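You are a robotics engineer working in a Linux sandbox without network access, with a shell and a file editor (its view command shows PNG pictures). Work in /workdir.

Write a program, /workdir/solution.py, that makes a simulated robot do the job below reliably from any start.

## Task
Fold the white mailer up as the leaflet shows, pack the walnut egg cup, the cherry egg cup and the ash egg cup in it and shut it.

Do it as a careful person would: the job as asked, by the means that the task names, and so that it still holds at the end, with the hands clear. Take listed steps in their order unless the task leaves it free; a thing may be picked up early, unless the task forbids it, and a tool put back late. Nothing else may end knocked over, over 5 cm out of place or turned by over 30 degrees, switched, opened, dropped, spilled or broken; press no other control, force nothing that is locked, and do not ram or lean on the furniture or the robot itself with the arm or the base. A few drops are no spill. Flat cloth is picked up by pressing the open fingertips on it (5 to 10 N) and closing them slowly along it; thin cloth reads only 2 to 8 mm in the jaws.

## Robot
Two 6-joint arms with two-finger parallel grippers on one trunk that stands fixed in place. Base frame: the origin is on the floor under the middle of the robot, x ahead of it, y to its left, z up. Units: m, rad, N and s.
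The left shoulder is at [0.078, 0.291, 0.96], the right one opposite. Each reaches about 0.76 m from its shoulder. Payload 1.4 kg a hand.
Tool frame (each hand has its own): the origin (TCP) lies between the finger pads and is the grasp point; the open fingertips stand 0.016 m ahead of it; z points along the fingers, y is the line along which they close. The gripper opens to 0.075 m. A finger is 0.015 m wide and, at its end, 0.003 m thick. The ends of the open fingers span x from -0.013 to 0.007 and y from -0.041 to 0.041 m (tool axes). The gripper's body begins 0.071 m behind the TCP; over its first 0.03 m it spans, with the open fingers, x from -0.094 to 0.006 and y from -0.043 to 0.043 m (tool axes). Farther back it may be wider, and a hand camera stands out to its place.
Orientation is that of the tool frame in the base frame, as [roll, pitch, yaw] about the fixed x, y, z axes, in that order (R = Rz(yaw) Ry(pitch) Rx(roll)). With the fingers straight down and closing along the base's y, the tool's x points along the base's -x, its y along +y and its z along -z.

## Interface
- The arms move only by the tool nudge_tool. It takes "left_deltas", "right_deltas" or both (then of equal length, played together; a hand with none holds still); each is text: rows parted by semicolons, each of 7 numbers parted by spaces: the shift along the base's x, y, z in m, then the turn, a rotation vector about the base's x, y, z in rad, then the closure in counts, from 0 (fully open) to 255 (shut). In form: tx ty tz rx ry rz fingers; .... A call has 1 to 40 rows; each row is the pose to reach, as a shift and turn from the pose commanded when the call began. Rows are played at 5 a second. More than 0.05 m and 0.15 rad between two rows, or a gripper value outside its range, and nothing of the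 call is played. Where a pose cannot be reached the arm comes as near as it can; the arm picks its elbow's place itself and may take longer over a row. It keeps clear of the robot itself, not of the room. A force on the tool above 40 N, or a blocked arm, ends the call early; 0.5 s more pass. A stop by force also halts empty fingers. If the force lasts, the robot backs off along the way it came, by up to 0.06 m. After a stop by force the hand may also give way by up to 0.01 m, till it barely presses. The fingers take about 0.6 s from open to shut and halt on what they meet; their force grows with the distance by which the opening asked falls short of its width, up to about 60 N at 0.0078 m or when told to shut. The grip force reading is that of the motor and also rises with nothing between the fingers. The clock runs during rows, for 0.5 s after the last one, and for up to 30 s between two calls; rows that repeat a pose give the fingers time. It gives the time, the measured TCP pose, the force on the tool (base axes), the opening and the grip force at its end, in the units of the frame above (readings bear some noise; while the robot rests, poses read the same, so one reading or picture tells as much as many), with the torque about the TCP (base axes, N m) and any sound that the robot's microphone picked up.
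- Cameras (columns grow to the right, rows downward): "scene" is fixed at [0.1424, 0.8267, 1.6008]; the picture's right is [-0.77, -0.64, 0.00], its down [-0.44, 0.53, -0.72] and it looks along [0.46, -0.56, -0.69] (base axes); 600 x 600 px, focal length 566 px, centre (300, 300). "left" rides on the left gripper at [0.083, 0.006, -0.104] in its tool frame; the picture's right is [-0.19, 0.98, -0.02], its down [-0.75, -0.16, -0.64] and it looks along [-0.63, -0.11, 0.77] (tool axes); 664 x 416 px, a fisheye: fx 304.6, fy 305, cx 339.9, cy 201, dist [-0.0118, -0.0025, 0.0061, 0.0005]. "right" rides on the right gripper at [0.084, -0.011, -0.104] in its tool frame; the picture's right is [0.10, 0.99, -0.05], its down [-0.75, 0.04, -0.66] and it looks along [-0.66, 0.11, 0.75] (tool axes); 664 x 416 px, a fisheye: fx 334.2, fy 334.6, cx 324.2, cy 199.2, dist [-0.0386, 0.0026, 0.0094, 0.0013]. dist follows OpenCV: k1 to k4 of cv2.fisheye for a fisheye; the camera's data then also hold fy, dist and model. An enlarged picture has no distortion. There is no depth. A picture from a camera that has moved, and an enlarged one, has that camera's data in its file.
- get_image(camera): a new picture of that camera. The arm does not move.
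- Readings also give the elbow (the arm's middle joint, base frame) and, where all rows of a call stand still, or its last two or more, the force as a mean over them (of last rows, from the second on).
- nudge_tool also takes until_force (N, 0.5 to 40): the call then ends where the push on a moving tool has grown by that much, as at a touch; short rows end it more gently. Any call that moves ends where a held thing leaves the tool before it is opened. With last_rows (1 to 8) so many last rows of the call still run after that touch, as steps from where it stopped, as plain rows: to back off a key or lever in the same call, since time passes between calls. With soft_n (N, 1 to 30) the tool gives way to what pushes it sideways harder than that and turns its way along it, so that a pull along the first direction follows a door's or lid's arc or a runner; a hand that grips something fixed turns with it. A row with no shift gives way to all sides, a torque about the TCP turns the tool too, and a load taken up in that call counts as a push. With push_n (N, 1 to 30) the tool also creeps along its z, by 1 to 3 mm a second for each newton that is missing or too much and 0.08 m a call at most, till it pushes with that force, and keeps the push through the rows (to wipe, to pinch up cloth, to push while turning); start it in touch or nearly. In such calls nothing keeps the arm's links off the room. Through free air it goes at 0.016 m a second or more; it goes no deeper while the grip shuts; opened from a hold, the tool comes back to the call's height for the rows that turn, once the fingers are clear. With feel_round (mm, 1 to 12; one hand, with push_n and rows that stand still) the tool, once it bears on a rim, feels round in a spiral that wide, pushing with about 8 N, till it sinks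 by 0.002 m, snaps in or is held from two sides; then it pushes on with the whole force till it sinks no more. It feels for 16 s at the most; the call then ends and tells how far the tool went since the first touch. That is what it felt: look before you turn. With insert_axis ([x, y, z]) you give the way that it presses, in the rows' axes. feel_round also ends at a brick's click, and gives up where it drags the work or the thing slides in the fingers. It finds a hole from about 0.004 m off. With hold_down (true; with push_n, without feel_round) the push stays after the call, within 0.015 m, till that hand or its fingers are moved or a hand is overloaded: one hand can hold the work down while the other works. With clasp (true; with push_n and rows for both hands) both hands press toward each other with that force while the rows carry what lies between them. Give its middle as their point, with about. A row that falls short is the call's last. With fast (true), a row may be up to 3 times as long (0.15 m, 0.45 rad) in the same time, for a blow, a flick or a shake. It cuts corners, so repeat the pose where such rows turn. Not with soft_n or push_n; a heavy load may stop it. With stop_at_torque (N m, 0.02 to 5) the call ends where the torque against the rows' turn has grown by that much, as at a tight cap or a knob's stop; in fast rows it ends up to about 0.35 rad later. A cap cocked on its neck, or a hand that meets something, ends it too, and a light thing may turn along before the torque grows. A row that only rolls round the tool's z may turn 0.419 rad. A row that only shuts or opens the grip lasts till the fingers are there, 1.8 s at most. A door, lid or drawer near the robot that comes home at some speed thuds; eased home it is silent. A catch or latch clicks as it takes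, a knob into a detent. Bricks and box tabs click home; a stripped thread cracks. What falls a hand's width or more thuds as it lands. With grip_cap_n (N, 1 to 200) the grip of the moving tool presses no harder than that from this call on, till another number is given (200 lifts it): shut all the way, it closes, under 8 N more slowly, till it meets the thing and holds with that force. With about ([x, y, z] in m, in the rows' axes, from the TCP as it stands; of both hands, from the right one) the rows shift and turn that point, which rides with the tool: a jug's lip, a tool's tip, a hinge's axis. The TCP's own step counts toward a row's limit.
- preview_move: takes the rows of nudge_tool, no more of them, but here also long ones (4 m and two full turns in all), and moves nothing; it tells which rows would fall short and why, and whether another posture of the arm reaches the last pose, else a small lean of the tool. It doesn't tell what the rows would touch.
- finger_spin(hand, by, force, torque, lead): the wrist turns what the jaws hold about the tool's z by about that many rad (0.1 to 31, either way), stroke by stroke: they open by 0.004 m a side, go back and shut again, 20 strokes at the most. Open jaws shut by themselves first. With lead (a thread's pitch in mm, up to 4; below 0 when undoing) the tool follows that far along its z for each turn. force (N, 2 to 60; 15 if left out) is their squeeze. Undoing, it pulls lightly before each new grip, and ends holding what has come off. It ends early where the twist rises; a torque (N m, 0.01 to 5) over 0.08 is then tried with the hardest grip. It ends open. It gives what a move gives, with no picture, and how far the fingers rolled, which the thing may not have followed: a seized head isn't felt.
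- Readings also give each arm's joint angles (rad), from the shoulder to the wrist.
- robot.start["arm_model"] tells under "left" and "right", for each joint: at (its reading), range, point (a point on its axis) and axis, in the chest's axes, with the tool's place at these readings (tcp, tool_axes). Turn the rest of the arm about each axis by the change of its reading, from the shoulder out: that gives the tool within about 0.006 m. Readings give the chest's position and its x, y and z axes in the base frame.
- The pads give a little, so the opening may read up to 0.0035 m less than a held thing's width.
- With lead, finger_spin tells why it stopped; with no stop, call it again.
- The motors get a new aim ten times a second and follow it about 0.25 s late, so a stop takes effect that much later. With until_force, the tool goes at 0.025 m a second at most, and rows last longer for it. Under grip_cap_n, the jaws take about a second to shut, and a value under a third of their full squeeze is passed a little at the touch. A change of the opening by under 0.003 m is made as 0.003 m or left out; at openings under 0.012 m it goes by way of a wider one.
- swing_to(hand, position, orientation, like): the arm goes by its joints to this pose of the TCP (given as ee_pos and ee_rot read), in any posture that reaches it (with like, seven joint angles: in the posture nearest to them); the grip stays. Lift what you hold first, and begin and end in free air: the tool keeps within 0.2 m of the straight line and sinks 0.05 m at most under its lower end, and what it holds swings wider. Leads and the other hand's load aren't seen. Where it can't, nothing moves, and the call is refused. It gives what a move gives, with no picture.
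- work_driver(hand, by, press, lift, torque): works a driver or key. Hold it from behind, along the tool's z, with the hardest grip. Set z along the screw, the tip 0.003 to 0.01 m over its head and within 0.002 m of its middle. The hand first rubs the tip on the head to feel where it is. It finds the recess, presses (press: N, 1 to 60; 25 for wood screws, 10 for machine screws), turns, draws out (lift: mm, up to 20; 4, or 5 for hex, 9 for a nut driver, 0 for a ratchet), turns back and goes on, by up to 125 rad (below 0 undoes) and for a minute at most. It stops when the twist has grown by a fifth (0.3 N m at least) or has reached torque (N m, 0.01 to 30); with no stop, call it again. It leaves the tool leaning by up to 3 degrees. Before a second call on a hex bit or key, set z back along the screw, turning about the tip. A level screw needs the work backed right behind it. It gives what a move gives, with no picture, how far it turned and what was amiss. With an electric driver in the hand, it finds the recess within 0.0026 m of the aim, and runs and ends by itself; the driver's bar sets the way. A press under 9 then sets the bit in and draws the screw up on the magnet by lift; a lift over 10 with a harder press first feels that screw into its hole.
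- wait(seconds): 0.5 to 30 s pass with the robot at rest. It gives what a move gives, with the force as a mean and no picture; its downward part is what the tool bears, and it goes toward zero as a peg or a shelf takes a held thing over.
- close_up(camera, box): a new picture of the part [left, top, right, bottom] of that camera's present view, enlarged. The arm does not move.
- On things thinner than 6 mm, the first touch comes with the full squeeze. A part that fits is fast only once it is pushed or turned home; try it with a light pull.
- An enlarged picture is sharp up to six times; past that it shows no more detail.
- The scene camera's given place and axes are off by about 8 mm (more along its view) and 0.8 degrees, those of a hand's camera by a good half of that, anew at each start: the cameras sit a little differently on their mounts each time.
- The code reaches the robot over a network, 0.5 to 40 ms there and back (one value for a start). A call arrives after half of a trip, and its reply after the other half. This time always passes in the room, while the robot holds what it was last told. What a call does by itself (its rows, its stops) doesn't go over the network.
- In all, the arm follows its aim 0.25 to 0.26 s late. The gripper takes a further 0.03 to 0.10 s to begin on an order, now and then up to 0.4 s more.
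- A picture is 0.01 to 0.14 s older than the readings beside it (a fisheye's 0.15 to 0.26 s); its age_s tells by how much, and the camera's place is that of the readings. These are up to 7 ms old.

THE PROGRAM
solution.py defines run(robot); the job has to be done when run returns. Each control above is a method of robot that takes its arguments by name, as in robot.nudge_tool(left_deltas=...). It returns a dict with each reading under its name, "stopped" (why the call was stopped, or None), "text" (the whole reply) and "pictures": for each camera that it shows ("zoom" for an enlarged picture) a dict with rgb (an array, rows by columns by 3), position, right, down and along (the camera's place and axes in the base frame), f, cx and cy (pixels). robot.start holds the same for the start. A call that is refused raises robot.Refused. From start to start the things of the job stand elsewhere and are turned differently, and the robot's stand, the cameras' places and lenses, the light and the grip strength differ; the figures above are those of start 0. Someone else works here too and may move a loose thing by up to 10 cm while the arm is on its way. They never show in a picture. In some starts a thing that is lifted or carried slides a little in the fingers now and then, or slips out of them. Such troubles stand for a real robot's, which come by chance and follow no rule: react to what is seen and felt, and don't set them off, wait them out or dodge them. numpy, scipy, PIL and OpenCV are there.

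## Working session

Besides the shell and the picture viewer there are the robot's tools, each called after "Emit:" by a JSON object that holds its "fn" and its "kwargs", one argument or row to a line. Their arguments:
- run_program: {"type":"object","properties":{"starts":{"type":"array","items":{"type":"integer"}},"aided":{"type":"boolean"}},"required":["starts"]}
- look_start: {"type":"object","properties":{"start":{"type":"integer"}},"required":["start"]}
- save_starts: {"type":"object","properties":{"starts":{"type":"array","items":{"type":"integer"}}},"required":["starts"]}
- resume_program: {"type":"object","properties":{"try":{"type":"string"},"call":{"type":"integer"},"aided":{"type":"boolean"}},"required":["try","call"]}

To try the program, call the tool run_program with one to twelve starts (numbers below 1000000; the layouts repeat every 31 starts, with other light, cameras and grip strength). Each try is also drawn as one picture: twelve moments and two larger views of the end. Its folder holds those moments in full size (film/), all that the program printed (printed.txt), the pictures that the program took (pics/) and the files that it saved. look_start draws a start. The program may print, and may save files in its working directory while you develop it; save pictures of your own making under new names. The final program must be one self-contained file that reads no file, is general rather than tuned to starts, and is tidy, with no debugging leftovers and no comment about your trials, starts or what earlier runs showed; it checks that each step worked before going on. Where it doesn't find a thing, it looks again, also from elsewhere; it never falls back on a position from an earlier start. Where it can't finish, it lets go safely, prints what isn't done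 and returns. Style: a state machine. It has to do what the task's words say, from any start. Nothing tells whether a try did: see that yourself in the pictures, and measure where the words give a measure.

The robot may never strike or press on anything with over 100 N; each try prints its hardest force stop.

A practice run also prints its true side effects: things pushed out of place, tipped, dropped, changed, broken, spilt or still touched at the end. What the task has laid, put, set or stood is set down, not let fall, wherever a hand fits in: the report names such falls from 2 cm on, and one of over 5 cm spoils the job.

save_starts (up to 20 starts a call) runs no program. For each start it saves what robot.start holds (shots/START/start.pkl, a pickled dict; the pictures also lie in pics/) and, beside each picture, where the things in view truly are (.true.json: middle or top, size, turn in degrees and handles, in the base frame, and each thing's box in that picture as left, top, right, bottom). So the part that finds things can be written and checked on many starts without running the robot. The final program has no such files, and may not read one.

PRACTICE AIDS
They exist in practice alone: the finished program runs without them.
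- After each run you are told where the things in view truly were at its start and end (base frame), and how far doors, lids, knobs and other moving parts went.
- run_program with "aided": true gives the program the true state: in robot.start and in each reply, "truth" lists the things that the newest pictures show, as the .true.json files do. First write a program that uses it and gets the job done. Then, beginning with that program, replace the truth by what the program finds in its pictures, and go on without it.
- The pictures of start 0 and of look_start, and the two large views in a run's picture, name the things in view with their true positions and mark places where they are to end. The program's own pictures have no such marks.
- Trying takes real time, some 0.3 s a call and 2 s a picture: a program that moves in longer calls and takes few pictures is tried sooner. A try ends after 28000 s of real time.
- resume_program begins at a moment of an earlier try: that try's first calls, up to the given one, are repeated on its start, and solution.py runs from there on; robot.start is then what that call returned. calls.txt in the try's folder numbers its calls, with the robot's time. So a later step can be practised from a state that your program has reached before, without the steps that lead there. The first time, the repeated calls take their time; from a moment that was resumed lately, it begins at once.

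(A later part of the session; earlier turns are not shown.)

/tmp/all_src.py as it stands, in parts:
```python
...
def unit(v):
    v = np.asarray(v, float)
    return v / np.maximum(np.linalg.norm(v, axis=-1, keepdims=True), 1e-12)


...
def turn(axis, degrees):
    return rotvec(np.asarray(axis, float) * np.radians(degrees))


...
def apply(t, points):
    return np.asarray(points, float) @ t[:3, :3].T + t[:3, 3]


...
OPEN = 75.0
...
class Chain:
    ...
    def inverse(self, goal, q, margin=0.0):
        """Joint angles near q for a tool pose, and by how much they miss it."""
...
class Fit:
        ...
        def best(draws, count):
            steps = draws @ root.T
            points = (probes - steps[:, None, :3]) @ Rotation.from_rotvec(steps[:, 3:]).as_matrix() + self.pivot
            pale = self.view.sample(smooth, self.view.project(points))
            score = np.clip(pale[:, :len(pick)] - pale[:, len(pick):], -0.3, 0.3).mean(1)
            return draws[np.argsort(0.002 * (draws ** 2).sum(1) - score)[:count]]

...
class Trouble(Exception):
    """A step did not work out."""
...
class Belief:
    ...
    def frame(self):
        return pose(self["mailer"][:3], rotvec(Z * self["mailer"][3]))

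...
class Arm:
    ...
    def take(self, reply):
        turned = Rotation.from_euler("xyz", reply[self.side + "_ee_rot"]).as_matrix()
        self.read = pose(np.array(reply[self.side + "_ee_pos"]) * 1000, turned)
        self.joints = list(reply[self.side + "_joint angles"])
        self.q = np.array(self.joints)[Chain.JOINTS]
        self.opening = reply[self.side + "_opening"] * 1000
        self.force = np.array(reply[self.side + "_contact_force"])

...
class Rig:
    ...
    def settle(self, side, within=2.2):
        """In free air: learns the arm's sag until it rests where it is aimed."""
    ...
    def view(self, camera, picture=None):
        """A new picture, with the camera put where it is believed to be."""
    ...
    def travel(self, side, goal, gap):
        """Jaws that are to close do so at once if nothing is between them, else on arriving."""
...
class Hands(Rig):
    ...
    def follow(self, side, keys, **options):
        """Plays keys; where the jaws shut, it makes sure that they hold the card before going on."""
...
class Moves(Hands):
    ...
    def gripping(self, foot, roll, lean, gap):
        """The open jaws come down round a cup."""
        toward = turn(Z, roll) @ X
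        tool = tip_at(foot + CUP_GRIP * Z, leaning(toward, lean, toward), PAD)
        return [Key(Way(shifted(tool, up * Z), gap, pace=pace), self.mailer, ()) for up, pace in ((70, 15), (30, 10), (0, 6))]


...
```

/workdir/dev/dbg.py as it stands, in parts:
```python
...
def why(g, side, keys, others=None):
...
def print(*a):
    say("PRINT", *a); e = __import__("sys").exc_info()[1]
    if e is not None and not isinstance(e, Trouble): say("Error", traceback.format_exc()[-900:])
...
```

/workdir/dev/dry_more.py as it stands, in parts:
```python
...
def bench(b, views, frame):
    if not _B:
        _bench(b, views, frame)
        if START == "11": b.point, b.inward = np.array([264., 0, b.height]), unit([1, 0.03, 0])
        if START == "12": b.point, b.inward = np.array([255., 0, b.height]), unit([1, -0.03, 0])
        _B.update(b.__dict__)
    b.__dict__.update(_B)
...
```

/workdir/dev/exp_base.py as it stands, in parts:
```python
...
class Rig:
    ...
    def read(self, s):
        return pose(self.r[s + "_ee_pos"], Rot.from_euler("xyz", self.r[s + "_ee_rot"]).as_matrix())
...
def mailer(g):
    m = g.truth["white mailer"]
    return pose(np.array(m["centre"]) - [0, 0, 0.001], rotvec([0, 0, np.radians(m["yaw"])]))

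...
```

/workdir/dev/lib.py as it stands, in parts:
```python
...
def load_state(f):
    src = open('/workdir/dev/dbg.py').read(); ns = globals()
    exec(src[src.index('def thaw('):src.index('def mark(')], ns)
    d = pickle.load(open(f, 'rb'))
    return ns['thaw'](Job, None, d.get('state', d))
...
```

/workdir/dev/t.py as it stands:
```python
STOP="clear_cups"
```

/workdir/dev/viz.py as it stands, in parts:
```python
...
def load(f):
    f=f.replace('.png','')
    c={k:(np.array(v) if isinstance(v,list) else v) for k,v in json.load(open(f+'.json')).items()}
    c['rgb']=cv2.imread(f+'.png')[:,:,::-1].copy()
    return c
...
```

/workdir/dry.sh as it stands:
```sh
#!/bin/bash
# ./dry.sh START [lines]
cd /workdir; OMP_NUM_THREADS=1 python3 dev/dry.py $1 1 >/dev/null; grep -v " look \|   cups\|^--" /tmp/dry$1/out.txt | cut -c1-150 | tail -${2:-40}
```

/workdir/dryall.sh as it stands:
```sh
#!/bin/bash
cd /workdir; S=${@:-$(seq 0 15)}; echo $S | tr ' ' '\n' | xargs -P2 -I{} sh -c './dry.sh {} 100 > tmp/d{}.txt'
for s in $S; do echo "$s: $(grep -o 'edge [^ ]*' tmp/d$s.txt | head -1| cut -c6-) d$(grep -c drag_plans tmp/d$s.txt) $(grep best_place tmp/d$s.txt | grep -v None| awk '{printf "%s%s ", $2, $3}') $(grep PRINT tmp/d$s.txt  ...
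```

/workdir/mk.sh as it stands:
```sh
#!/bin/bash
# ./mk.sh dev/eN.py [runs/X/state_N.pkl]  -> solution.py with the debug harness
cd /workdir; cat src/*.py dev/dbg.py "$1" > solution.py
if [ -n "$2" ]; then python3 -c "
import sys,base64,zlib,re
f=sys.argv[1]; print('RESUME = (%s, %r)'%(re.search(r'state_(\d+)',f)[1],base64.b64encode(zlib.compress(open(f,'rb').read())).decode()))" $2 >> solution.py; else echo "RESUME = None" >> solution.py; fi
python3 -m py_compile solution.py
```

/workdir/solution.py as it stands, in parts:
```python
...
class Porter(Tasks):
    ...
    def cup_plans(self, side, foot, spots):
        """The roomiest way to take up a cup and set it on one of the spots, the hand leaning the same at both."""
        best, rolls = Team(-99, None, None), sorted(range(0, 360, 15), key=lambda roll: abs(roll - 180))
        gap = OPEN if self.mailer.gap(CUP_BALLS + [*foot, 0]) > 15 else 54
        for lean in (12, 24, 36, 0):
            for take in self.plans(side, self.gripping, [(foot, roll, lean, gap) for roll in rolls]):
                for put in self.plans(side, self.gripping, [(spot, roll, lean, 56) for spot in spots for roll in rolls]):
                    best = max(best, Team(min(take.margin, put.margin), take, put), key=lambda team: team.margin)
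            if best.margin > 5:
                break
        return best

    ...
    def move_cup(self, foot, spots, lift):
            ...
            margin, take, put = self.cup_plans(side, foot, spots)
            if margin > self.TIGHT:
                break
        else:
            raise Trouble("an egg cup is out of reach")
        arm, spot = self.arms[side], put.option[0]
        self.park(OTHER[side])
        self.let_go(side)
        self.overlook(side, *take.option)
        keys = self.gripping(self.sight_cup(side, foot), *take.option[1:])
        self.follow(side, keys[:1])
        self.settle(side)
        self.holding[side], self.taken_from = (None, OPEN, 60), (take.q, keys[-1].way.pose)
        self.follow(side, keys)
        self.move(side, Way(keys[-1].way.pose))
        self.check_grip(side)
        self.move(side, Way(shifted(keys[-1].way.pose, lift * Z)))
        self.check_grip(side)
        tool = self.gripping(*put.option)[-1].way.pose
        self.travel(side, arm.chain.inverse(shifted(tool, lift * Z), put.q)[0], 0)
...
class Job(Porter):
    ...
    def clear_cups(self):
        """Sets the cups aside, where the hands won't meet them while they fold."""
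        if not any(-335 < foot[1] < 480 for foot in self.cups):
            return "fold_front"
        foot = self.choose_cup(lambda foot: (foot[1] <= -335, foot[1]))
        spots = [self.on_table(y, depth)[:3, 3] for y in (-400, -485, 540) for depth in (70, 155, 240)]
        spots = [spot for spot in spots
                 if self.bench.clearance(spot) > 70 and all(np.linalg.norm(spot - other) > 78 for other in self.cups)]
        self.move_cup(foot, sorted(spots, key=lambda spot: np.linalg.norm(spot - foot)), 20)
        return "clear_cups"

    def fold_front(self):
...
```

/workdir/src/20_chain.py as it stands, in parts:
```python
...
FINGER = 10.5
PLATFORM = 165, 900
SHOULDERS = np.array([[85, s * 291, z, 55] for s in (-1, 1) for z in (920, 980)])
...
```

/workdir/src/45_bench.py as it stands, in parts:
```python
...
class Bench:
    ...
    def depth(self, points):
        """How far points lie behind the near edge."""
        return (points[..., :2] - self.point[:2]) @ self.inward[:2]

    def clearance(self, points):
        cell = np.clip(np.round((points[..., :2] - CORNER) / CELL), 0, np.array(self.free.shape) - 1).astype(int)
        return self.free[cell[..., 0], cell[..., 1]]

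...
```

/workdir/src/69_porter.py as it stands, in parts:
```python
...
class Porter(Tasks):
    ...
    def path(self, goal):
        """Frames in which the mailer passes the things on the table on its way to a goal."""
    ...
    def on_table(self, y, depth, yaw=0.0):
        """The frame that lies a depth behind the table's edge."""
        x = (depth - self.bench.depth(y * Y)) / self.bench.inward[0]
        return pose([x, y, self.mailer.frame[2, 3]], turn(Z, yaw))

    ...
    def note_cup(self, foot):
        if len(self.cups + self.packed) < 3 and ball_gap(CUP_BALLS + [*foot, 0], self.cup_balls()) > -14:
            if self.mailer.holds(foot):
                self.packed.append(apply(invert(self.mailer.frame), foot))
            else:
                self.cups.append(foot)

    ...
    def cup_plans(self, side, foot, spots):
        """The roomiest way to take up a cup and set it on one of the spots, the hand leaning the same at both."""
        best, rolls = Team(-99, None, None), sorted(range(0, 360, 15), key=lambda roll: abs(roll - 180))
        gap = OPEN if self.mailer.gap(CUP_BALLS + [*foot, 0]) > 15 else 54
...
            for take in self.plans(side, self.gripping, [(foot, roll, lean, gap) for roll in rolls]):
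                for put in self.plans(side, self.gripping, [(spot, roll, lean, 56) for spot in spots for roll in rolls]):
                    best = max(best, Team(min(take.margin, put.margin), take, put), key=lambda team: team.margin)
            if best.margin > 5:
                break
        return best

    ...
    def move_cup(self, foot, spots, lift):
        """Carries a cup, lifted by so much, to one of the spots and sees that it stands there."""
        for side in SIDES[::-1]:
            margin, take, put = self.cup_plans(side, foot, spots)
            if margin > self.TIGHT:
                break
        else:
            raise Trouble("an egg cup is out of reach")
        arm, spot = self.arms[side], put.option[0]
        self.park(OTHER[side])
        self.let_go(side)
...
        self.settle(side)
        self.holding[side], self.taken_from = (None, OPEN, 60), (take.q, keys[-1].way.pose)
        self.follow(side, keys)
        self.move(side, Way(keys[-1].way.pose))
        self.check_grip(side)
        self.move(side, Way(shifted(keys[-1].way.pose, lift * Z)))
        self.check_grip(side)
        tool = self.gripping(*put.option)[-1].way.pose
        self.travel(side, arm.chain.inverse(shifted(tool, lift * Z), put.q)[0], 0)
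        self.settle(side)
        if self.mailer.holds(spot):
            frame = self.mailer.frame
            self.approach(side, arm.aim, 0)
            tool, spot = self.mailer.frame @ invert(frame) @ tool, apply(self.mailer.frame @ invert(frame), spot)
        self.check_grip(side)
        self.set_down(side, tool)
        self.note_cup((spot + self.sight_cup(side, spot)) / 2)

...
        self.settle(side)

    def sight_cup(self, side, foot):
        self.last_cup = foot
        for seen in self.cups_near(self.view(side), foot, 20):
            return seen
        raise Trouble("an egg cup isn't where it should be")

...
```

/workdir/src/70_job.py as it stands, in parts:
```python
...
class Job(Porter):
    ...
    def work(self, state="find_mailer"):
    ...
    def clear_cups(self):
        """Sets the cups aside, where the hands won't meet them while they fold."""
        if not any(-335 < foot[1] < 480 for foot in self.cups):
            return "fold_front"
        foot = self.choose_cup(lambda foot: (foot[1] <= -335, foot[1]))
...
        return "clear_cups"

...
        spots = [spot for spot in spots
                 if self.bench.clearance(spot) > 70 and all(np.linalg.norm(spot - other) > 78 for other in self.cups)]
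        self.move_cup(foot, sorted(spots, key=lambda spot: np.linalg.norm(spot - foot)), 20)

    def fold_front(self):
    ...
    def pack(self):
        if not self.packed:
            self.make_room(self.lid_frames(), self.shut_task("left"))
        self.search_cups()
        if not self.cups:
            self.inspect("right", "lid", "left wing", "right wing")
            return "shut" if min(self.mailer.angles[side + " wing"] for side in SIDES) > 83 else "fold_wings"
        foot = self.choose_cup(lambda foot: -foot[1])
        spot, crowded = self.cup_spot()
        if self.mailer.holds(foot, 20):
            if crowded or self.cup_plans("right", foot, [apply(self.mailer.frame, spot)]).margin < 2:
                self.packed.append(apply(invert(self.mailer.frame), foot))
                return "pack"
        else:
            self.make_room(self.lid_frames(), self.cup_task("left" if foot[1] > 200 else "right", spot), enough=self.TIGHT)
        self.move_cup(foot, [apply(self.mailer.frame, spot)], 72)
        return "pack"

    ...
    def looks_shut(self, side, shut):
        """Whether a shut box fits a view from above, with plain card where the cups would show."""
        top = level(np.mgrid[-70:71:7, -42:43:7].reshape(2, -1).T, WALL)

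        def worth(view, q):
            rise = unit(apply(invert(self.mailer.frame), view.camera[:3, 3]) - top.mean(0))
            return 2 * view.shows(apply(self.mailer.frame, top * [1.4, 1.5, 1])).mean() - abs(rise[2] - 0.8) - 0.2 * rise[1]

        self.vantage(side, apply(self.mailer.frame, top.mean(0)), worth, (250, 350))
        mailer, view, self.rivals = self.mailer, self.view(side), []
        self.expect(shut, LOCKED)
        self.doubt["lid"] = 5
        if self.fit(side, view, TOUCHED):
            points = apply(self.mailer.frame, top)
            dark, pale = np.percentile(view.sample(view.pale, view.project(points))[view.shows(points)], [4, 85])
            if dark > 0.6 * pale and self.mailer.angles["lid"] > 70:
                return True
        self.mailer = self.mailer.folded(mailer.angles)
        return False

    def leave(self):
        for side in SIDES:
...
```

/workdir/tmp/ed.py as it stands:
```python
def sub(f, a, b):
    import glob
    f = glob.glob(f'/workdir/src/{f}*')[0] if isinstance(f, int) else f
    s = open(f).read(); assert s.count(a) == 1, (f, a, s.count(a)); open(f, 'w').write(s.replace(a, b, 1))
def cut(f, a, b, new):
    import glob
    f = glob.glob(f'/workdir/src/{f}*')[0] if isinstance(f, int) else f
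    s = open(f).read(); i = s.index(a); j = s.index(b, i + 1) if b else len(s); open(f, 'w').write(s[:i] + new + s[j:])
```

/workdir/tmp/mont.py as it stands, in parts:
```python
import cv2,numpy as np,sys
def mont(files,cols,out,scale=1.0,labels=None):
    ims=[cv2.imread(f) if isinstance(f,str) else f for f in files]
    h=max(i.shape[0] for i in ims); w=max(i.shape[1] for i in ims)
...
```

```bash
cd /workdir && grep -n "48, 54\|parking_spots" src/*.py; python3 - <<'E'
import sys; sys.path.insert(0,'tmp')
from ed import *
sub(69, "for lean in (12, 24, 36, 0):", "for lean in (12, 24, 36, 0, 48, 54):")
cut(69, "    def overlook(", "    def sight_cup", '''    def overlook(self, side, foot, roll, gap):
        """Takes a hand over a cup, as upright and as near as it can be, since a steep view tells a place best."""
        back = turn(Z, roll) @ X + 0.7 * Z
        options = [(foot + far * back, roll, lean, gap) for far in (0, 50, 100, 150) for lean in (-10, 0, 12, 24)]
        plans = self.plans(side, lambda *option: self.gripping(*option)[:1], options)
        if not plans:
            raise Trouble("no hand can look at an egg cup")
        self.travel(side, plans[0].q, OPEN)
        self.settle(side)

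''')
sub(69, '''        self.overlook(side, *take.option)
        keys = self.gripping(self.sight_cup(side, foot), *take.option[1:])
        self.follow(side, keys[:1])
''', '''        _, roll, lean, gap = take.option
        self.overlook(side, foot, roll, gap)
        keys = self.gripping(self.sight_cup(side, foot), roll, lean, gap)
        self.travel(side, arm.chain.inverse(keys[0].way.pose, take.q)[0], gap)
''')
sub(70, '''        spots = [self.on_table(y, depth)[:3, 3] for y in (-400, -485, 540) for depth in (70, 155, 240)]
        spots = [spot for spot in spots
                 if self.bench.clearance(spot) > 70 and all(np.linalg.norm(spot - other) > 78 for other in self.cups)]
        self.move_cup(foot, sorted(spots, key=lambda spot: np.linalg.norm(spot - foot)), 20)
        return "clear_cups"
''', '''        self.set_aside(foot)
        return "clear_cups"

    def set_aside(self, foot):
        spots = [self.on_table(y, max(70, self.bench.depth(np.array([370, y, 0]))) + more)[:3, 3]
                 for y in (-400, -485, 540) for more in (0, 85, 170)]
        spots = [spot for spot in spots
                 if self.bench.clearance(spot) > 70 and all(np.linalg.norm(spot - other) > 78 for other in self.cups)]
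        self.move_cup(foot, sorted(spots, key=lambda spot: np.linalg.norm(spot - foot)), 20)
''')
E
grep -n "def depth" -A4 src/45_bench.py; grep -n "def clearance" -A10 src/45_bench.py; cat dev/dry_more.py; python3 - <<'E'
import json,glob
for s in range(24):
    out={}
    for f in glob.glob(f'/workdir/shots/{s}/pics/*.true.json'):
        d=json.load(open(f)); d=d if isinstance(d,list) else d.get('things',d)
        for t in d:
            if t['name'].endswith('cup'): out[t['name']]=[round(1000*v) for v in t['centre'][:2]]
    print(s, list(out.values()))
E
```

```text
81:    def depth(self, points):
82-        """How far points lie behind the near edge."""
83-        return (points[..., :2] - self.point[:2]) @ self.inward[:2]
84-
85-    def clearance(self, points):
85:    def clearance(self, points):
86-        cell = np.clip(np.round((points[..., :2] - CORNER) / CELL), 0, np.array(self.free.shape) - 1).astype(int)
87-        return self.free[cell[..., 0], cell[..., 1]]
88-
89-    def gap(self, balls):
90-        """How far balls stay from the things on the table, which are taken to be tall and to lean back like the stands."""
91-        height = balls[:, 2] - self.height
92-        aside = self.clearance(balls[:, :3] - np.outer(np.clip(0.3 * height, 0, 34), self.inward))
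93-        return (np.hypot(aside, np.maximum(height - 275, 0)) - balls[:, 3]).min()
94-
95-

if not RESUME:
    _t = json.load(open(sorted(__import__("glob").glob(f"/workdir/shots/{START}/pics/*scene*.true.json"))[0]))
    _t = _t if isinstance(_t, list) else _t["things"]
    WORLD = [np.array(t["centre"]) * 1000 for t in _t if t["name"].endswith("cup")]
else:
    WORLD = list(pickle.loads(zlib.decompress(base64.b64decode(RESUME[1])))["rest"]["cups"])
def find_cups(views, bench, low, high):
    return [(0.8, level(c, bench.height)) for c in WORLD if views[0].shows(level(c, bench.height + 42)[None])[0]]
_reply = Fake.reply
def reply(s):
    r = _reply(s)
    if "G" in globals():
        for n, a in G.arms.items():
            p = a.aimed()[:3, 3]
            if a.gap > 1: HELD.pop(n, None)
            elif n not in HELD:
                for i, c in enumerate(WORLD):
                    if np.linalg.norm((p - c)[:2]) < 10 and p[2] < G.mailer.frame[2, 3] + 40: HELD[n] = i
            if n in HELD: WORLD[HELD[n]] = p.copy(); r[n + "_opening"] = 0.039
    return r
HELD = {}
Fake.reply = reply
def get_image(s, camera):
    r = s.reply()
    if camera == "scene" and G.state == "find_mailer": r["pictures"] = s.start["pictures"]
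    return r
Fake.get_image = get_image
_st = Job.press_wall
def seat(self, side): _st(self, side); self.heard += "click click"
Job.press_wall = seat
_B = {}
def bench(b, views, frame):
    if not _B:
        _bench(b, views, frame)
        if START == "11": b.point, b.inward = np.array([264., 0, b.height]), unit([1, 0.03, 0])
        if START == "12": b.point, b.inward = np.array([255., 0, b.height]), unit([1, -0.03, 0])
        _B.update(b.__dict__)
    b.__dict__.update(_B)
Bench.__init__ = bench
Job.recover = lambda s: (_ for _ in ()).throw(Stop())
_view, _V = Rig.view, []
def view(s, camera, picture=None):
    v = _view(s, camera, picture)
    if camera == "scene" and s.state == "find_mailer":
        _V.append(v.balls); v.balls = _V[0]
    return v
Rig.view = view

Job.caught = lambda s, side, state: True
def looks_shut(s, side, shut): s.rivals = []; s.expect(shut, LOCKED); s.let_go(side); return True
Job.looks_shut = looks_shut
0 [[516, -234], [426, -111], [579, -117]]
1 [[382, 6], [588, 13], [420, -103]]
2 [[523, -72], [566, 49], [473, 20]]
3 [[571, -83], [485, -192], [455, -127]]
4 [[527, -274], [428, -192], [517, -150]]
5 [[339, -2], [433, -80], [352, -87]]
6 [[352, -91], [502, -100], [396, -42]]
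7 [[434, -81], [482, -319], [450, -255]]
8 [[537, -179], [594, -99], [485, 5]]
9 [[563, -93], [412, -247], [432, -107]]
10 [[393, -276], [496, -89], [403, -73]]
11 [[376, -153], [428, -49], [502, -23]]
12 [[607, 22], [579, -83], [526, -112]]
13 [[436, -306], [310, -228], [390, -217]]
14 [[414, -221], [324, -208], [535, -130]]
15 [[454, -248], [404, -100], [596, -157]]
16 [[277, -101], [404, -319], [322, -156]]
17 [[536, -248], [683, -29], [556, -69]]
18 [[370, -162], [431, -158], [303, -186]]
19 [[416, -100], [378, 25], [547, -149]]
20 [[515, -337], [587, -271], [467, -293]]
21 [[463, 125], [506, -91], [433, 35]]
22 [[542, -156], [623, -107], [633, -198]]
23 [[512, -174], [373, -147], [456, -239]]
```

```bash
cd /workdir && python3 - <<'E'
import sys; sys.path.insert(0,'tmp')
from ed import *
sub(69, '''to one of the spots and sees that it stands there."""''', '''to one of the spots and sees that it stands there; tells whether a hand can."""''')
sub(69, '''        else:
            raise Trouble("an egg cup is out of reach")
''', '''        else:
            return False
''')
sub(69, '''        self.note_cup((spot + self.sight_cup(side, spot)) / 2)
''', '''        self.note_cup((spot + self.sight_cup(side, spot)) / 2)
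        return True
''')
sub(70, '''        self.move_cup(foot, sorted(spots, key=lambda spot: np.linalg.norm(spot - foot)), 20)
''', '''        if not self.move_cup(foot, sorted(spots, key=lambda spot: np.linalg.norm(spot - foot)), 20):
            raise Trouble("an egg cup is out of reach")
''')
sub(70, '''        self.move_cup(foot, [apply(self.mailer.frame, spot)], 72)
''', '''        if not self.move_cup(foot, [apply(self.mailer.frame, spot)], 72):
            self.set_aside(foot)
''')
sub(20, "PLATFORM = 165, 900", "PLATFORM = 176, 900")
E
./mk.sh dev/full.py && time ./dryall.sh $(seq 0 23)
```

```text
0: 386,4.2 d1 11(461,170,-86) 13(428,170,-110) 12(483,40,-90) 8(495,0,-62)    418
1: 330,0.3 d1 11(417,245,-90) 13(364,170,-110) 12(430,40,-90) 8(455,0,-62)    425
2: 340,-2.6 d1 11(440,245,-93) 13(403,170,-110) 12(442,40,-90) 8(466,0,-62)    426
3: 328,7.4 d0 13(342,170,-110) 12(424,40,-90) 8(455,0,-62)    416
4: 300,2.2 d1 11(380,200,-88) 13(349,170,-110) 12(399,40,-90) 8(425,0,-62)    428
5: 268,5.8 d1 4(345,200,-84) 13(295,90,-110) 12(365,40,-90) 8(394,0,-62)    434
6: 312,4.2 d1 11(383,230,-86) 13(366,10,-110) 12(409,40,-90) 8(437,0,-62)    427
7: 285,4.2 d1 9(363,140,-86) 13(331,130,-110) 12(382,40,-90) 8(410,0,-62)    429
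8: 352,6.5 d1 11(411,260,-83) 13(368,170,-110) 12(449,40,-90) 8(478,0,-62)    424
9: 310,-6.3 d1 11(419,185,-96) 5(385,170,-110) 12(416,40,-90) 8(436,0,-62)    425
10: 291,-3.8 d3 11(389,155,-94) 13(357,170,-110) 12(394,40,-90) 8(416,0,-62)    457
11: 264,1.7 d0 13(319,10,-110) 12(363,40,-90)    412
12: 255,-1.7 d1 8(357,200,-92) 13(315,170,-110) 9(356,40,-90) 2(404,115,-62)    449
13: 266,-4.5 d1 7(359,65,-94) 13(325,50,-110) 12(369,40,-90) 6(411,0,-62)    437
14: 334,-3.8 d3 11(432,140,-94) 13(398,130,-110) 12(437,40,-90) 8(460,0,-62)    451
15: 346,-6.9 d1 11(456,170,-97) 13(402,170,-110) 12(452,40,-90) 8(472,0,-62)    424
16: 264,-5.1 d1 11(364,125,-95) 10(331,130,-110) 12(368,40,-90) 8(390,0,-62)    432
17: 388,6.0 d0    53
18: 256,-5.4 d0 5(320,90,-110) 12(361,40,-90)    419
19: 310,1.9 d1 11(392,200,-88) 13(360,170,-110) 12(409,40,-90) 8(436,0,-62)    422
20: 309,4.7 d1 11(388,110,-85) 13(357,90,-110) 12(406,40,-90) 5(390,40,-90) 8(434,0,-62)    430
21: 345,7.8 d2 11(396,275,-82) 13(377,170,-110) 12(440,40,-90) 8(471,0,-62)    436
22: 357,3.8 d0 13(406,90,-110) 12(455,40,-90) 8(482,0,-62)    412
23: 322,2.9 d1 11(406,95,-87) 13(373,90,-110) 12(421,40,-90) 8(448,0,-62)    424
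real	5m59.168s
user	11m13.818s
sys	0m14.579s
```

```bash
cd /workdir; tail -12 tmp/d17.txt; tail -12 /tmp/dry17/out.txt | cut -c1-200; grep move_cup tmp/d16.txt tmp/d13.txt | cut -c1-120
```

```text
=== MARK survey t=0 real=4 call 3
  search_cups [[536, -248], [683, -29], [556, -69]] true  edge 388,6.0 0s
=== MARK clear_cups t=0 real=17 call 31
  move_cup -> [[498, -400]] true  0s
  move_cup -> [[584, -400]] true  0s
=== MARK end call 53
[22] look r 1.00x395 0.0s est=[478.6 276.8 753.6],-86.1 
[24] look r 1.00x344 0.0s est=[478.6 276.8 753.6],-86.1 
[26] look r 1.00x370 0.0s est=[478.6 276.8 753.6],-86.1 
[29] look s 1.00x581 0.0s est=[478.6 276.8 753.6],-86.1 
  search_cups [[536, -248], [683, -29], [556, -69]] true  edge 388,6.0 0s
=== MARK clear_cups t=0 real=17 call 31
  move_cup -> [[498, -400]] true  0s
-- clear_cups 42
  move_cup -> [[584, -400]] true  0s
-- clear_cups 53
PRINT clear_cups: no hand can look at an egg cup
=== MARK end call 53
tmp/d16.txt:  move_cup -> [[367, -400]] true  0s
tmp/d16.txt:  move_cup -> [[452, -400]] true  0s
tmp/d16.txt:  move_cup -> [[367, -485]] true  0s
tmp/d16.txt:  move_cup -> [[367, -485], [-48, -7]] true  0s
tmp/d16.txt:  move_cup -> [[367, -485], [-48, -7], [-2, 20]] true  0s
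tmp/d16.txt:  move_cup -> [[-48, -7], [-2, 20], [48, -7]] true  1s
tmp/d13.txt:  move_cup -> [[452, -400]] true  0s
tmp/d13.txt:  move_cup -> [[367, -400]] true  0s
tmp/d13.txt:  move_cup -> [[538, -400]] true  0s
tmp/d13.txt:  move_cup -> [[538, -400], [-48, -7]] true  0s
tmp/d13.txt:  move_cup -> [[538, -400], [-48, -7], [-2, 20]] true  0s
tmp/d13.txt:  move_cup -> [[-48, -7], [-2, 20], [48, -7]] true  1s
```

```bash
cd /workdir && cat dev/lib.py | head -40; cat > tmp/o17.py <<'E'
exec(open('/workdir/dev/lib.py').read())
g = load_state('/tmp/dry17/state_53.pkl')
foot = g.last_cup if g.last_cup[0] > 650 else [c for c in g.cups if c[0] > 650][0]
g.cups = [c for c in g.cups if c[0] < 650]
print(foot, g.cups)
spots=[np.array([498,-485,foot[2]])]
t = g.cup_plans("right", foot, spots); print(t.margin, t.work.option)
_, roll, lean, gap = t.work.option
back = turn(Z, roll) @ X + 0.7 * Z
for far in (0,50,100,150,200):
    print(far, [why(g,"right",g.gripping(foot+far*back, roll, l, gap)[:1]) for l in (-10,0,12,24,36,48)])
back = turn(Z, roll) @ X + 0.2 * Z
for far in (0,50,100,150,200):
    print(far, [why(g,"right",g.gripping(foot+far*back, roll, l, gap)[:1]) for l in (-10,0,12,24,36,48)])
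for up in (.7,.2):
  back = turn(Z, roll) @ X + up * Z
  for far in (0,50,100,150,200):
    print(far, [round(np.degrees(np.arcsin(unit((g.gripping(foot+far*back, roll, l, gap)[0].way.pose @ g.arms['right'].mount)[:3,3]-foot-40*Z)[2]))) for l in (-10,0,12,24,36,48)])
E
OMP_NUM_THREADS=1 python3 tmp/o17.py
```

```text
"""offline access to the modules in src/"""
import sys, json, pickle, glob, os, re
open('/tmp/all_src.py', 'w').write("".join(open(_f).read() for _f in sorted(glob.glob('/workdir/src/*.py'))))
exec(compile(open('/tmp/all_src.py').read(), '/tmp/all_src.py', 'exec'))
np.set_printoptions(precision=2, suppress=True, linewidth=200)
def picture(f):
    f = f.replace('.png', '')
    c = json.load(open(f + '.json'))
    c['rgb'] = cv2.imread(f + '.png')[:, :, ::-1].copy()
    return c
def reading(r, s): return pose(np.array(r[s + '_ee_pos']) * 1000, Rotation.from_euler('xyz', r[s + '_ee_rot']).as_matrix())
def draw(view, mailer, scale=1, reach=3):
    im = cv2.resize(view.rgb[:, :, ::-1].astype(np.uint8), None, fx=scale, fy=scale, interpolation=cv2.INTER_CUBIC)
    o = Outline(view, mailer)
    if len(o.index):
        d, w = o.measure(reach)
        for p, dd, ww in zip(o.pixel, d, w):
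            cv2.circle(im, tuple(np.round(((p + .5) * scale - .5) * 8).astype(int)), 8, (0, 200, 0) if ww > .5 and abs(dd) < 1.5 else (0, 0, 255), -1, cv2.LINE_AA, 3)
    return im
def grid(ims, cols, out='/workdir/tmp/m.png'):
    h = max(i.shape[0] for i in ims); w = max(i.shape[1] for i in ims)
    rows = -(-len(ims) // cols)
    m = np.zeros((rows * h, cols * w, 3), np.uint8)
    for k, i in enumerate(ims):
        m[k // cols * h:k // cols * h + i.shape[0], k % cols * w:k % cols * w + i.shape[1]] = i
    cv2.imwrite(out, m)
def load_state(f):
    src = open('/workdir/dev/dbg.py').read(); ns = globals()
    exec(src[src.index('def thaw('):src.index('def mark(')], ns)
    d = pickle.load(open(f, 'rb'))
    return ns['thaw'](Job, None, d.get('state', d))
LONG = {"front": "front wall", "back": "back wall", "lid": "lid", "tuck": "tuck flap"}
for _s in SIDES: LONG.update({_s + " front ear": _s + " front ear", _s + " back ear": _s + " back ear", _s + " outer": _s + " outer wall", _s + " top": _s + " wall top", _s + " inner": _s + " inner wall", _s + " wing": _s + " lid wing"})
def short(n): return n if " " not in n else "".join(w[0] for w in n.split())
def unpack(d):
    v = View.__new__(View); v.__dict__.update(d); v.rgb = v.rgb.astype(np.float32)
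    v.soft = cv2.GaussianBlur(v.rgb, (0, 0), 0.6); v.pale = cv2.GaussianBlur(0.7 * v.rgb[..., 2] + 0.3 * v.rgb[..., 1], (0, 0), 0.6); return v
def case(f):
    d = pickle.load(open(f, 'rb')); g = load_state(f)
    true = {n: d['truth'][LONG[n]]['now'] for n in NAMES[1:] if LONG[n] in d['truth'] and d['age'][LONG[n]] <= 1}
[683.   -29.   753.58] [array([ 584.01, -400.  ,  753.58]), array([ 498.34, -400.  ,  753.58])]
5.916005219502381 (array([683.  , -29.  , 753.58]), 225, 54, 75.0)
0 ['j2:-21!', 'j2:-21!', 'j2:-21!', 'j2:-21!', 'j2:-21!', 'j2:-21!']
50 ['j2:-21!', 'j2:-21!', 'j2:-21!', 'j2:-21!', 'j2:-21!', 'plat 47']
100 ['j2:-21!', 'j2:-21!', 'j2:-21!', 'j2:-21!', 'plat 48', 'plat 57']
150 ['j2:-21!', 'j2:-21!', 'j2:-21!', 'j2:-21!', 'plat 58', 'plat 63']
200 ['j3:-23!', 'j2:-21!', 'j2:-21!', 'plat 55', 'plat 63', 'plat 67']
0 ['j2:-21!', 'j2:-21!', 'j2:-21!', 'j2:-21!', 'j2:-21!', 'j2:-21!']
50 ['j2:-21!', 'j2:-21!', 'j2:-21!', 'j2:-21!', 'j2:-21!', 'plat 46']
100 ['j2:-21!', 'j2:-21!', 'j2:-21!', 'j2:-21!', 'plat 48', 'plat 55']
150 ['j2:-21!', 'j2:-21!', 'j2:-21!', 'plat 49', 'plat 57', 'plat 61']
200 ['j2:-21!', 'j2:-21!', 'plat 48', 'plat 58', 'plat 63', 'plat 65']
0 [68, 61, 53, 44, 35, 25]
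50 [61, 55, 48, 42, 35, 28]
100 [56, 51, 46, 40, 35, 30]
150 [52, 48, 44, 39, 35, 31]
200 [50, 47, 43, 39, 35, 31]
0 [68, 61, 53, 44, 35, 25]
50 [57, 51, 44, 37, 29, 22]
100 [49, 44, 38, 32, 26, 20]
150 [44, 39, 34, 29, 23, 18]
200 [39, 35, 31, 26, 22, 17]
```

```bash
cd /workdir && python3 - <<'E'
import sys; sys.path.insert(0,'tmp')
from ed import *
sub(69, '''        options = [(foot + far * back, roll, lean, gap) for far in (0, 50, 100, 150) for lean in (-10, 0, 12, 24)]
''', '''        views = sorted(itertools.product((-10, 0, 12, 24, 36), range(0, 201, 50)), key=lambda view: view[0] + view[1] / 3)
        options = [(foot + far * back, roll, lean, gap) for lean, far in views]
''')
sub(20, "PLATFORM = 176, 900", "PLATFORM = 165, 900")
E
grep -n "elbow_room" src/*.py; grep -n "best_place" tmp/d12.txt | tail -3
```

```text
src/50_rig.py:298:    def elbow_room(self, balls):
src/50_rig.py:306:        return min(gap, self.elbow_room(balls), self.bench.gap(balls) - self.caution, ball_gap(balls, self.cup_balls()))
src/60_hands.py:70:            margin = min(margin, self.elbow_room(arm.nominal.balls(loaded, way.gap)))
17:  best_place 9 (356,40,-90) 0s
23:  best_place -3 None 0s
24:  best_place 2 (404,115,-62) 2s
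```

```bash
cd /workdir && sed -i 's/^PLATFORM = 165, 900/PLATFORM = 172, 900/' src/20_chain.py && ./mk.sh dev/full.py && time ./dryall.sh 17 12 11 13 16 18 5 22; grep move_cup tmp/d17.txt
```

```text
17: 388,6.0 d1 11(453,230,-84) 13(406,170,-110) 12(485,40,-90) 8(498,0,-62)  Not done: pack, shut, check lid, leave  563
12: 255,-1.7 d1 5(349,200,-92) 13(315,170,-110) 12(356,40,-90) 4(401,40,-62)    437
11: 264,1.7 d0 13(319,10,-110) 12(363,40,-90)    412
13: 266,-4.5 d1 8(359,65,-94) 13(325,50,-110) 12(369,40,-90) 8(411,0,-62)    439
16: 264,-5.1 d1 10(364,125,-95) 10(331,130,-110) 12(368,40,-90) 8(390,0,-62)    435
18: 256,-5.4 d0 5(320,90,-110) 12(361,40,-90)    417
5: 268,5.8 d1 4(342,230,-84) 6(290,130,-110) 12(365,40,-90) 8(394,0,-62)    434
22: 357,3.8 d0 13(406,90,-110) 12(455,40,-90) 8(482,0,-62)    412
  move_cup -> [[498, -400]] true  0s
  move_cup -> [[584, -400]] true  0s
  move_cup -> [[680, -485]] true  1s
  move_cup -> [[680, -485], [-43, -8]] true  0s
  move_cup -> [[680, -485], [-43, -8], [-2, 20]] true  0s
  move_cup -> [[-43, -8], [-2, 20]] true  1s
  move_cup -> [[679, -485], [-43, -8], [-2, 20]] true  0s
  move_cup -> [[-43, -8], [-2, 20]] true  1s
  move_cup -> [[679, -485], [-43, -8], [-2, 20]] true  0s
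  move_cup -> [[-43, -8], [-2, 20]] true  1s
  move_cup -> [[679, -485], [-43, -8], [-2, 20]] true  0s
  move_cup -> [[-43, -8], [-2, 20]] true  1s
  move_cup -> [[679, -485], [-43, -8], [-2, 20]] true  0s
  move_cup -> [[-43, -8], [-2, 20]] true  1s
  move_cup -> [[679, -485], [-43, -8], [-2, 20]] true  0s
  move_cup -> [[-43, -8], [-2, 20]] true  1s
  move_cup -> [[679, -485], [-43, -8], [-2, 20]] true  0s
  move_cup -> [[-43, -8], [-2, 20]] true  1s
  move_cup -> [[679, -485], [-43, -8], [-2, 20]] true  0s
  move_cup -> [[-43, -8], [-2, 20]] true  1s
  move_cup -> [[679, -485], [-43, -8], [-2, 20]] true  0s
  move_cup -> [[-43, -8], [-2, 20]] true  1s
  move_cup -> [[679, -485], [-43, -8], [-2, 20]] true  0s
  move_cup -> [[-43, -8], [-2, 20]] true  1s
  move_cup -> [[679, -485], [-43, -8], [-2, 20]] true  0s
  move_cup -> [[-43, -8], [-2, 20]] true  1s
  move_cup -> [[679, -485], [-43, -8], [-2, 20]] true  0s
  move_cup -> [[-43, -8], [-2, 20]] true  1s
  move_cup -> [[679, -485], [-43, -8], [-2, 20]] true  0s
  move_cup -> [[-43, -8], [-2, 20]] true  1s
  move_cup -> [[679, -485], [-43, -8], [-2, 20]] true  0s
  move_cup -> [[-43, -8], [-2, 20]] true  1s
  move_cup -> [[679, -485], [-43, -8], [-2, 20]] true  0s
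  move_cup -> [[-43, -8], [-2, 20]] true  1s
  move_cup -> [[679, -485], [-43, -8], [-2, 20]] true  0s
  move_cup -> [[-43, -8], [-2, 20]] true  1s
  move_cup -> [[679, -485], [-43, -8], [-2, 20]] true  0s
real	2m17.755s
user	4m9.925s
sys	0m5.065s
```

```bash
cd /workdir; sed -n 1,80p src/45_bench.py; cat > tmp/o17.py <<'E'
exec(open('/workdir/dev/lib.py').read())
g = load_state('/tmp/dry17/state_53.pkl')
z=g.mailer.frame[2,3]
for cups in ([], [c for c in g.cups if c[0]<650]):
  g.cups=cups
  for lean in (48,54):
    print(lean, cups)
    for y in (-200,-300,-400,-485,-570):
        print(y,[ (lambda p: (round(p[0].margin),p[0].option[1]) if p else None)(g.plans("right", g.gripping, [(np.array([x,y,z]), r, lean, 56) for r in sorted(range(0,360,15),key=lambda r:abs(r-180))])) for x in (380,420,460,500,540,580,620,660)])
E
OMP_NUM_THREADS=1 python3 tmp/o17.py
```

```text
# ---------------------------------------------------------------- the table top

CUP_HEIGHT, CUP_GRIP, PAD = 43.0, 33.0, np.array([-6.0, 0, 0])
CUP_BALLS = np.array([[0, 0, 16, 19], [0, 0, 36, 23]])
CELL, CORNER = 5.0, np.array([100.0, -750.0])
CELLS = np.mgrid[0:180, 0:300].transpose(1, 2, 0) * CELL + CORNER


def level(points, height):
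    return np.concatenate([points[..., :2], np.full(points.shape[:-1] + (1,), height)], -1)


def find_blank(view, heights):
    """The frame in which the flat blank's outline best fits a view."""
    best, pick = (-1, None), EDGE_CUT & (panel_at(EDGE_POINT + 6 * EDGE_OUT) < 0)
    for height in heights:
        points = level(CELLS, height)
        pale = cv2.GaussianBlur(np.log(view.sample(view.pale, view.project(points)) + 40), (0, 0), 1.2)
        fall = -np.dstack(np.gradient(pale))
        fall *= view.shows(points)[..., None] / (np.linalg.norm(fall, axis=2, keepdims=True) + 0.03)
        fall = np.pad(fall, ((60, 60), (60, 60), (0, 0))).astype(np.float32)
        for yaw in range(0, 360, 3):
            pattern = np.zeros((121, 121, 2), np.float32)
            cell = np.round(EDGE_POINT[pick] @ turn(Z, yaw).T / CELL).astype(int) + 60
            np.add.at(pattern, (cell[:, 0], cell[:, 1]), (EDGE_OUT[pick] @ turn(Z, yaw).T)[:, :2])
            _, score, _, (column, row) = cv2.minMaxLoc(cv2.matchTemplate(fall, pattern, cv2.TM_CCORR))
            if score / pick.sum() > best[0]:
                best = score / pick.sum(), pose(points[row, column], turn(Z, yaw))
    return best


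def from_card(frame, points):
    """How far points on the table are from the flat blank."""
    local = apply(invert(frame), level(points, frame[2, 3]))[..., :2] + MAP_ORIGIN
    cell = np.clip(local, 0, len(BLANK_DISTANCE) - 1)
    return BLANK_DISTANCE[cell[..., 1].astype(int), cell[..., 0].astype(int)] + np.linalg.norm(local - cell, axis=-1)


class Bench:
    """The table top as some views show it round the flat blank: its near edge and what stands on it."""

    def __init__(self, views, frame):
        self.height = frame[2, 3]
        self.point, self.inward = self.find_edge(views, frame)
        points = level(CELLS, self.height)
        away, inside = from_card(frame, points), self.depth(points) > 15
        bare, seen = np.zeros((2, *away.shape))
        for view in views:
            shown = view.shows(points) & (unit(view.camera[:3, 3] - points)[..., 2] > 0.4)
            rgb = np.log(view.sample(cv2.GaussianBlur(view.rgb, (0, 0), 1), view.project(points)) + 8)
            around, card = shown & inside & (away > 10) & (away < 90), shown & (away == 0)
            if around.sum() > 200 and card.sum() > 100:
                tint = rgb[..., :2] - rgb[..., 2:]
                wood, white = np.median(tint[around], 0), np.median(tint[card], 0)
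                bare += shown & ((tint - white) @ (wood - white) > 0.62 * (wood - white) @ (wood - white))
                seen += shown
        taken = ndimage.binary_opening((bare < 0.3 * seen) & inside & (away > 12), iterations=2)
        parts = ndimage.label(taken)[0]
        weight = np.where(self.depth(points) > 90, 1, 0.25)  # The arms and their shadows darken the strip along the edge.
        self.taken = (np.bincount(parts.ravel(), weight.ravel()) * CELL ** 2 > 6000)[parts] & taken
        self.free = ndimage.distance_transform_edt(~self.taken) * CELL

    def find_edge(self, views, frame):
        xs, ys = np.arange(150, 600, 1.5), np.arange(-450, 650, 6.0)
        points = level(np.dstack(np.meshgrid(xs, ys, indexing="ij")), self.height)
        steps, off_card = np.zeros(points.shape[:2]), from_card(frame, points) > 12
        for view in views:
            bright = np.log(view.sample(view.rgb[..., 0], view.project(points)) + 10)
            outer, inner, farther = (np.roll(bright, k, 0) for k in (2, -2, -24))
            step = np.clip(inner - outer, -0.12, 0.12) - np.clip(farther - inner - 0.12, 0, 0.12)
            steps += step * (view.shows(points) & view.shows(points - 36 * X) & off_card & np.roll(off_card, -24, 0))
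        best = -np.inf, None, None
        for slope in np.arange(-0.35, 0.35, 0.004):
            rows = np.arange(len(xs) - 30)[:, None] + np.round(slope * ys / 1.5).astype(int)
            score = (steps[np.clip(rows, 0, len(xs) - 1), np.arange(len(ys))] * (rows > 2) * (rows < len(xs) - 25)).sum(1)
            score[xs[:-30] + slope * frame[1, 3] > frame[0, 3] - 30] = -np.inf
            if score.max() > best[0]:
                best = score.max(), np.array([xs[score.argmax()], 0, self.height]), unit([1, -slope, 0])
        return best[1:]

48 []
-200 [(22, 180), (22, 180), (22, 180), (22, 180), (22, 180), (22, 180), (22, 180), (22, 180)]
-300 [(22, 180), (22, 180), (22, 180), (22, 180), (22, 180), (22, 180), (22, 180), (22, 180)]
-400 [(22, 180), (22, 180), (22, 180), (22, 180), (22, 180), (22, 180), (22, 180), (22, 180)]
-485 [(22, 180), (22, 180), (22, 180), (22, 180), (22, 180), (22, 180), (22, 180), (22, 180)]
-570 [(22, 180), (22, 180), (22, 180), (22, 180), (22, 180), (22, 180), (22, 180), (22, 180)]
54 []
-200 [(6, 195), (6, 195), (6, 195), (6, 195), (6, 195), (6, 195), (6, 195), (6, 195)]
-300 [(6, 180), (6, 180), (6, 180), (6, 180), (6, 180), (6, 180), (6, 180), (6, 180)]
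-400 [(6, 165), (6, 165), (6, 165), (6, 165), (6, 165), (6, 180), (6, 180), (6, 180)]
-485 [(6, 150), (6, 150), (6, 165), (6, 165), (6, 165), (6, 165), (6, 165), (6, 210)]
-570 [(6, 135), (6, 150), (6, 150), (6, 150), (6, 150), (6, 150), (6, 165), (6, 120)]
48 [array([ 498.34, -400.  ,  753.58]), array([ 584.01, -400.  ,  753.58])]
-200 [(22, 180), (22, 180), (22, 180), (22, 180), (22, 180), (22, 180), (22, 180), (22, 180)]
-300 [(22, 180), (22, 180), (22, 180), (22, 180), (22, 180), (22, 180), (22, 180), (22, 180)]
-400 [(22, 180), (22, 180), (13, 180), (2, 180), (7, 180), (1, 180), None, (3, 150)]
-485 [(22, 180), (22, 180), (22, 180), (22, 180), (16, 180), (22, 180), (15, 180), (22, 180)]
-570 [(22, 180), (22, 180), (22, 180), (22, 180), (22, 180), (22, 180), (22, 180), (22, 180)]
54 [array([ 498.34, -400.  ,  753.58]), array([ 584.01, -400.  ,  753.58])]
-200 [(6, 195), (6, 195), (6, 195), (6, 195), (6, 195), (6, 195), (6, 195), (6, 195)]
-300 [(6, 180), (6, 180), (6, 180), (6, 180), (6, 180), (6, 180), (6, 180), (6, 180)]
-400 [(6, 165), (6, 165), (6, 180), (2, 180), (5, 180), (1, 180), None, None]
-485 [(6, 150), (6, 150), (6, 165), (6, 165), (6, 165), (6, 165), (6, 180), (6, 210)]
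-570 [(6, 135), (6, 150), (6, 150), (6, 150), (6, 150), (6, 150), (6, 165), (6, 180)]
```

```bash
cd /workdir && python3 tmp/mont.py tmp/m.png 3 0.7 shots/17/pics/*scene*.png shots/0/pics/*scene*.png shots/22/pics/*scene*.png; ls shots/17/pics
```

```text
000_left.json
000_left.png
000_left.true.json
000_right.json
000_right.png
000_right.true.json
000_scene.json
000_scene.png
000_scene.true.json
```

View /workdir/tmp/m.png

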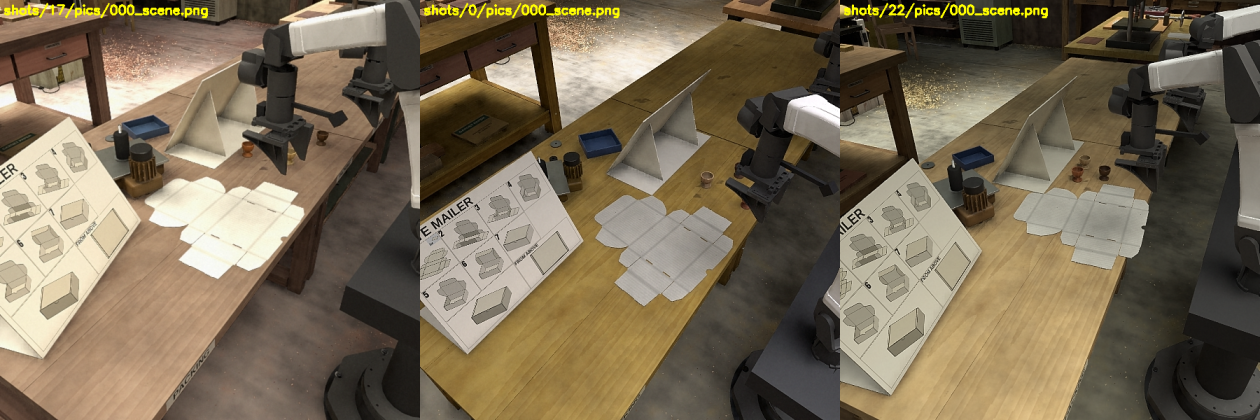

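```bash
cd /workdir && python3 - <<'E'
import sys; sys.path.insert(0,'tmp')
from ed import *
cut(70, "        spots = [self.on_table(y, max(70", "        if not self.move_cup(foot, sorted", '''        spots = [self.on_table(y, max(70, self.bench.depth(np.array([370, y, 0]))) + more)[:3, 3]
                 for y in (-400, -485, -570, 540) for more in (0, 85, 170)]
        spots = [spot for spot in spots if spot[0] < 610 and self.bench.clearance(spot) > 70
                 and all(np.linalg.norm(spot - other) > 78 for other in self.cups)]
''')
E
./mk.sh dev/full.py && ./dryall.sh 17 0 22 8; grep move_cup tmp/d17.txt | head -8; ls runs/087_start17/state*; echo 'STOP="fold_front"' > dev/t.py; ./mk.sh dev/t.py runs/087_start17/state_39.pkl
```

```text
17: 388,6.0 d1 11(453,230,-84) 13(406,170,-110) 12(485,40,-90) 8(498,0,-62)    422
0: 386,4.2 d1 11(461,170,-86) 13(428,170,-110) 12(483,40,-90) 8(495,0,-62)    418
22: 357,3.8 d0 13(406,90,-110) 12(455,40,-90) 8(482,0,-62)    412
8: 352,6.5 d1 11(411,260,-83) 13(368,170,-110) 12(449,40,-90) 8(478,0,-62)    420
  move_cup -> [[498, -400]] true  0s
  move_cup -> [[584, -400]] true  0s
  move_cup -> [[603, -570]] true  1s
  move_cup -> [[603, -570], [-43, -8]] true  0s
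  move_cup -> [[603, -570], [-43, -8], [-2, 20]] true  0s
  move_cup -> [[-43, -8], [-2, 20], [47, -7]] true  1s
runs/087_start17/state_3.pkl
runs/087_start17/state_39.pkl
```

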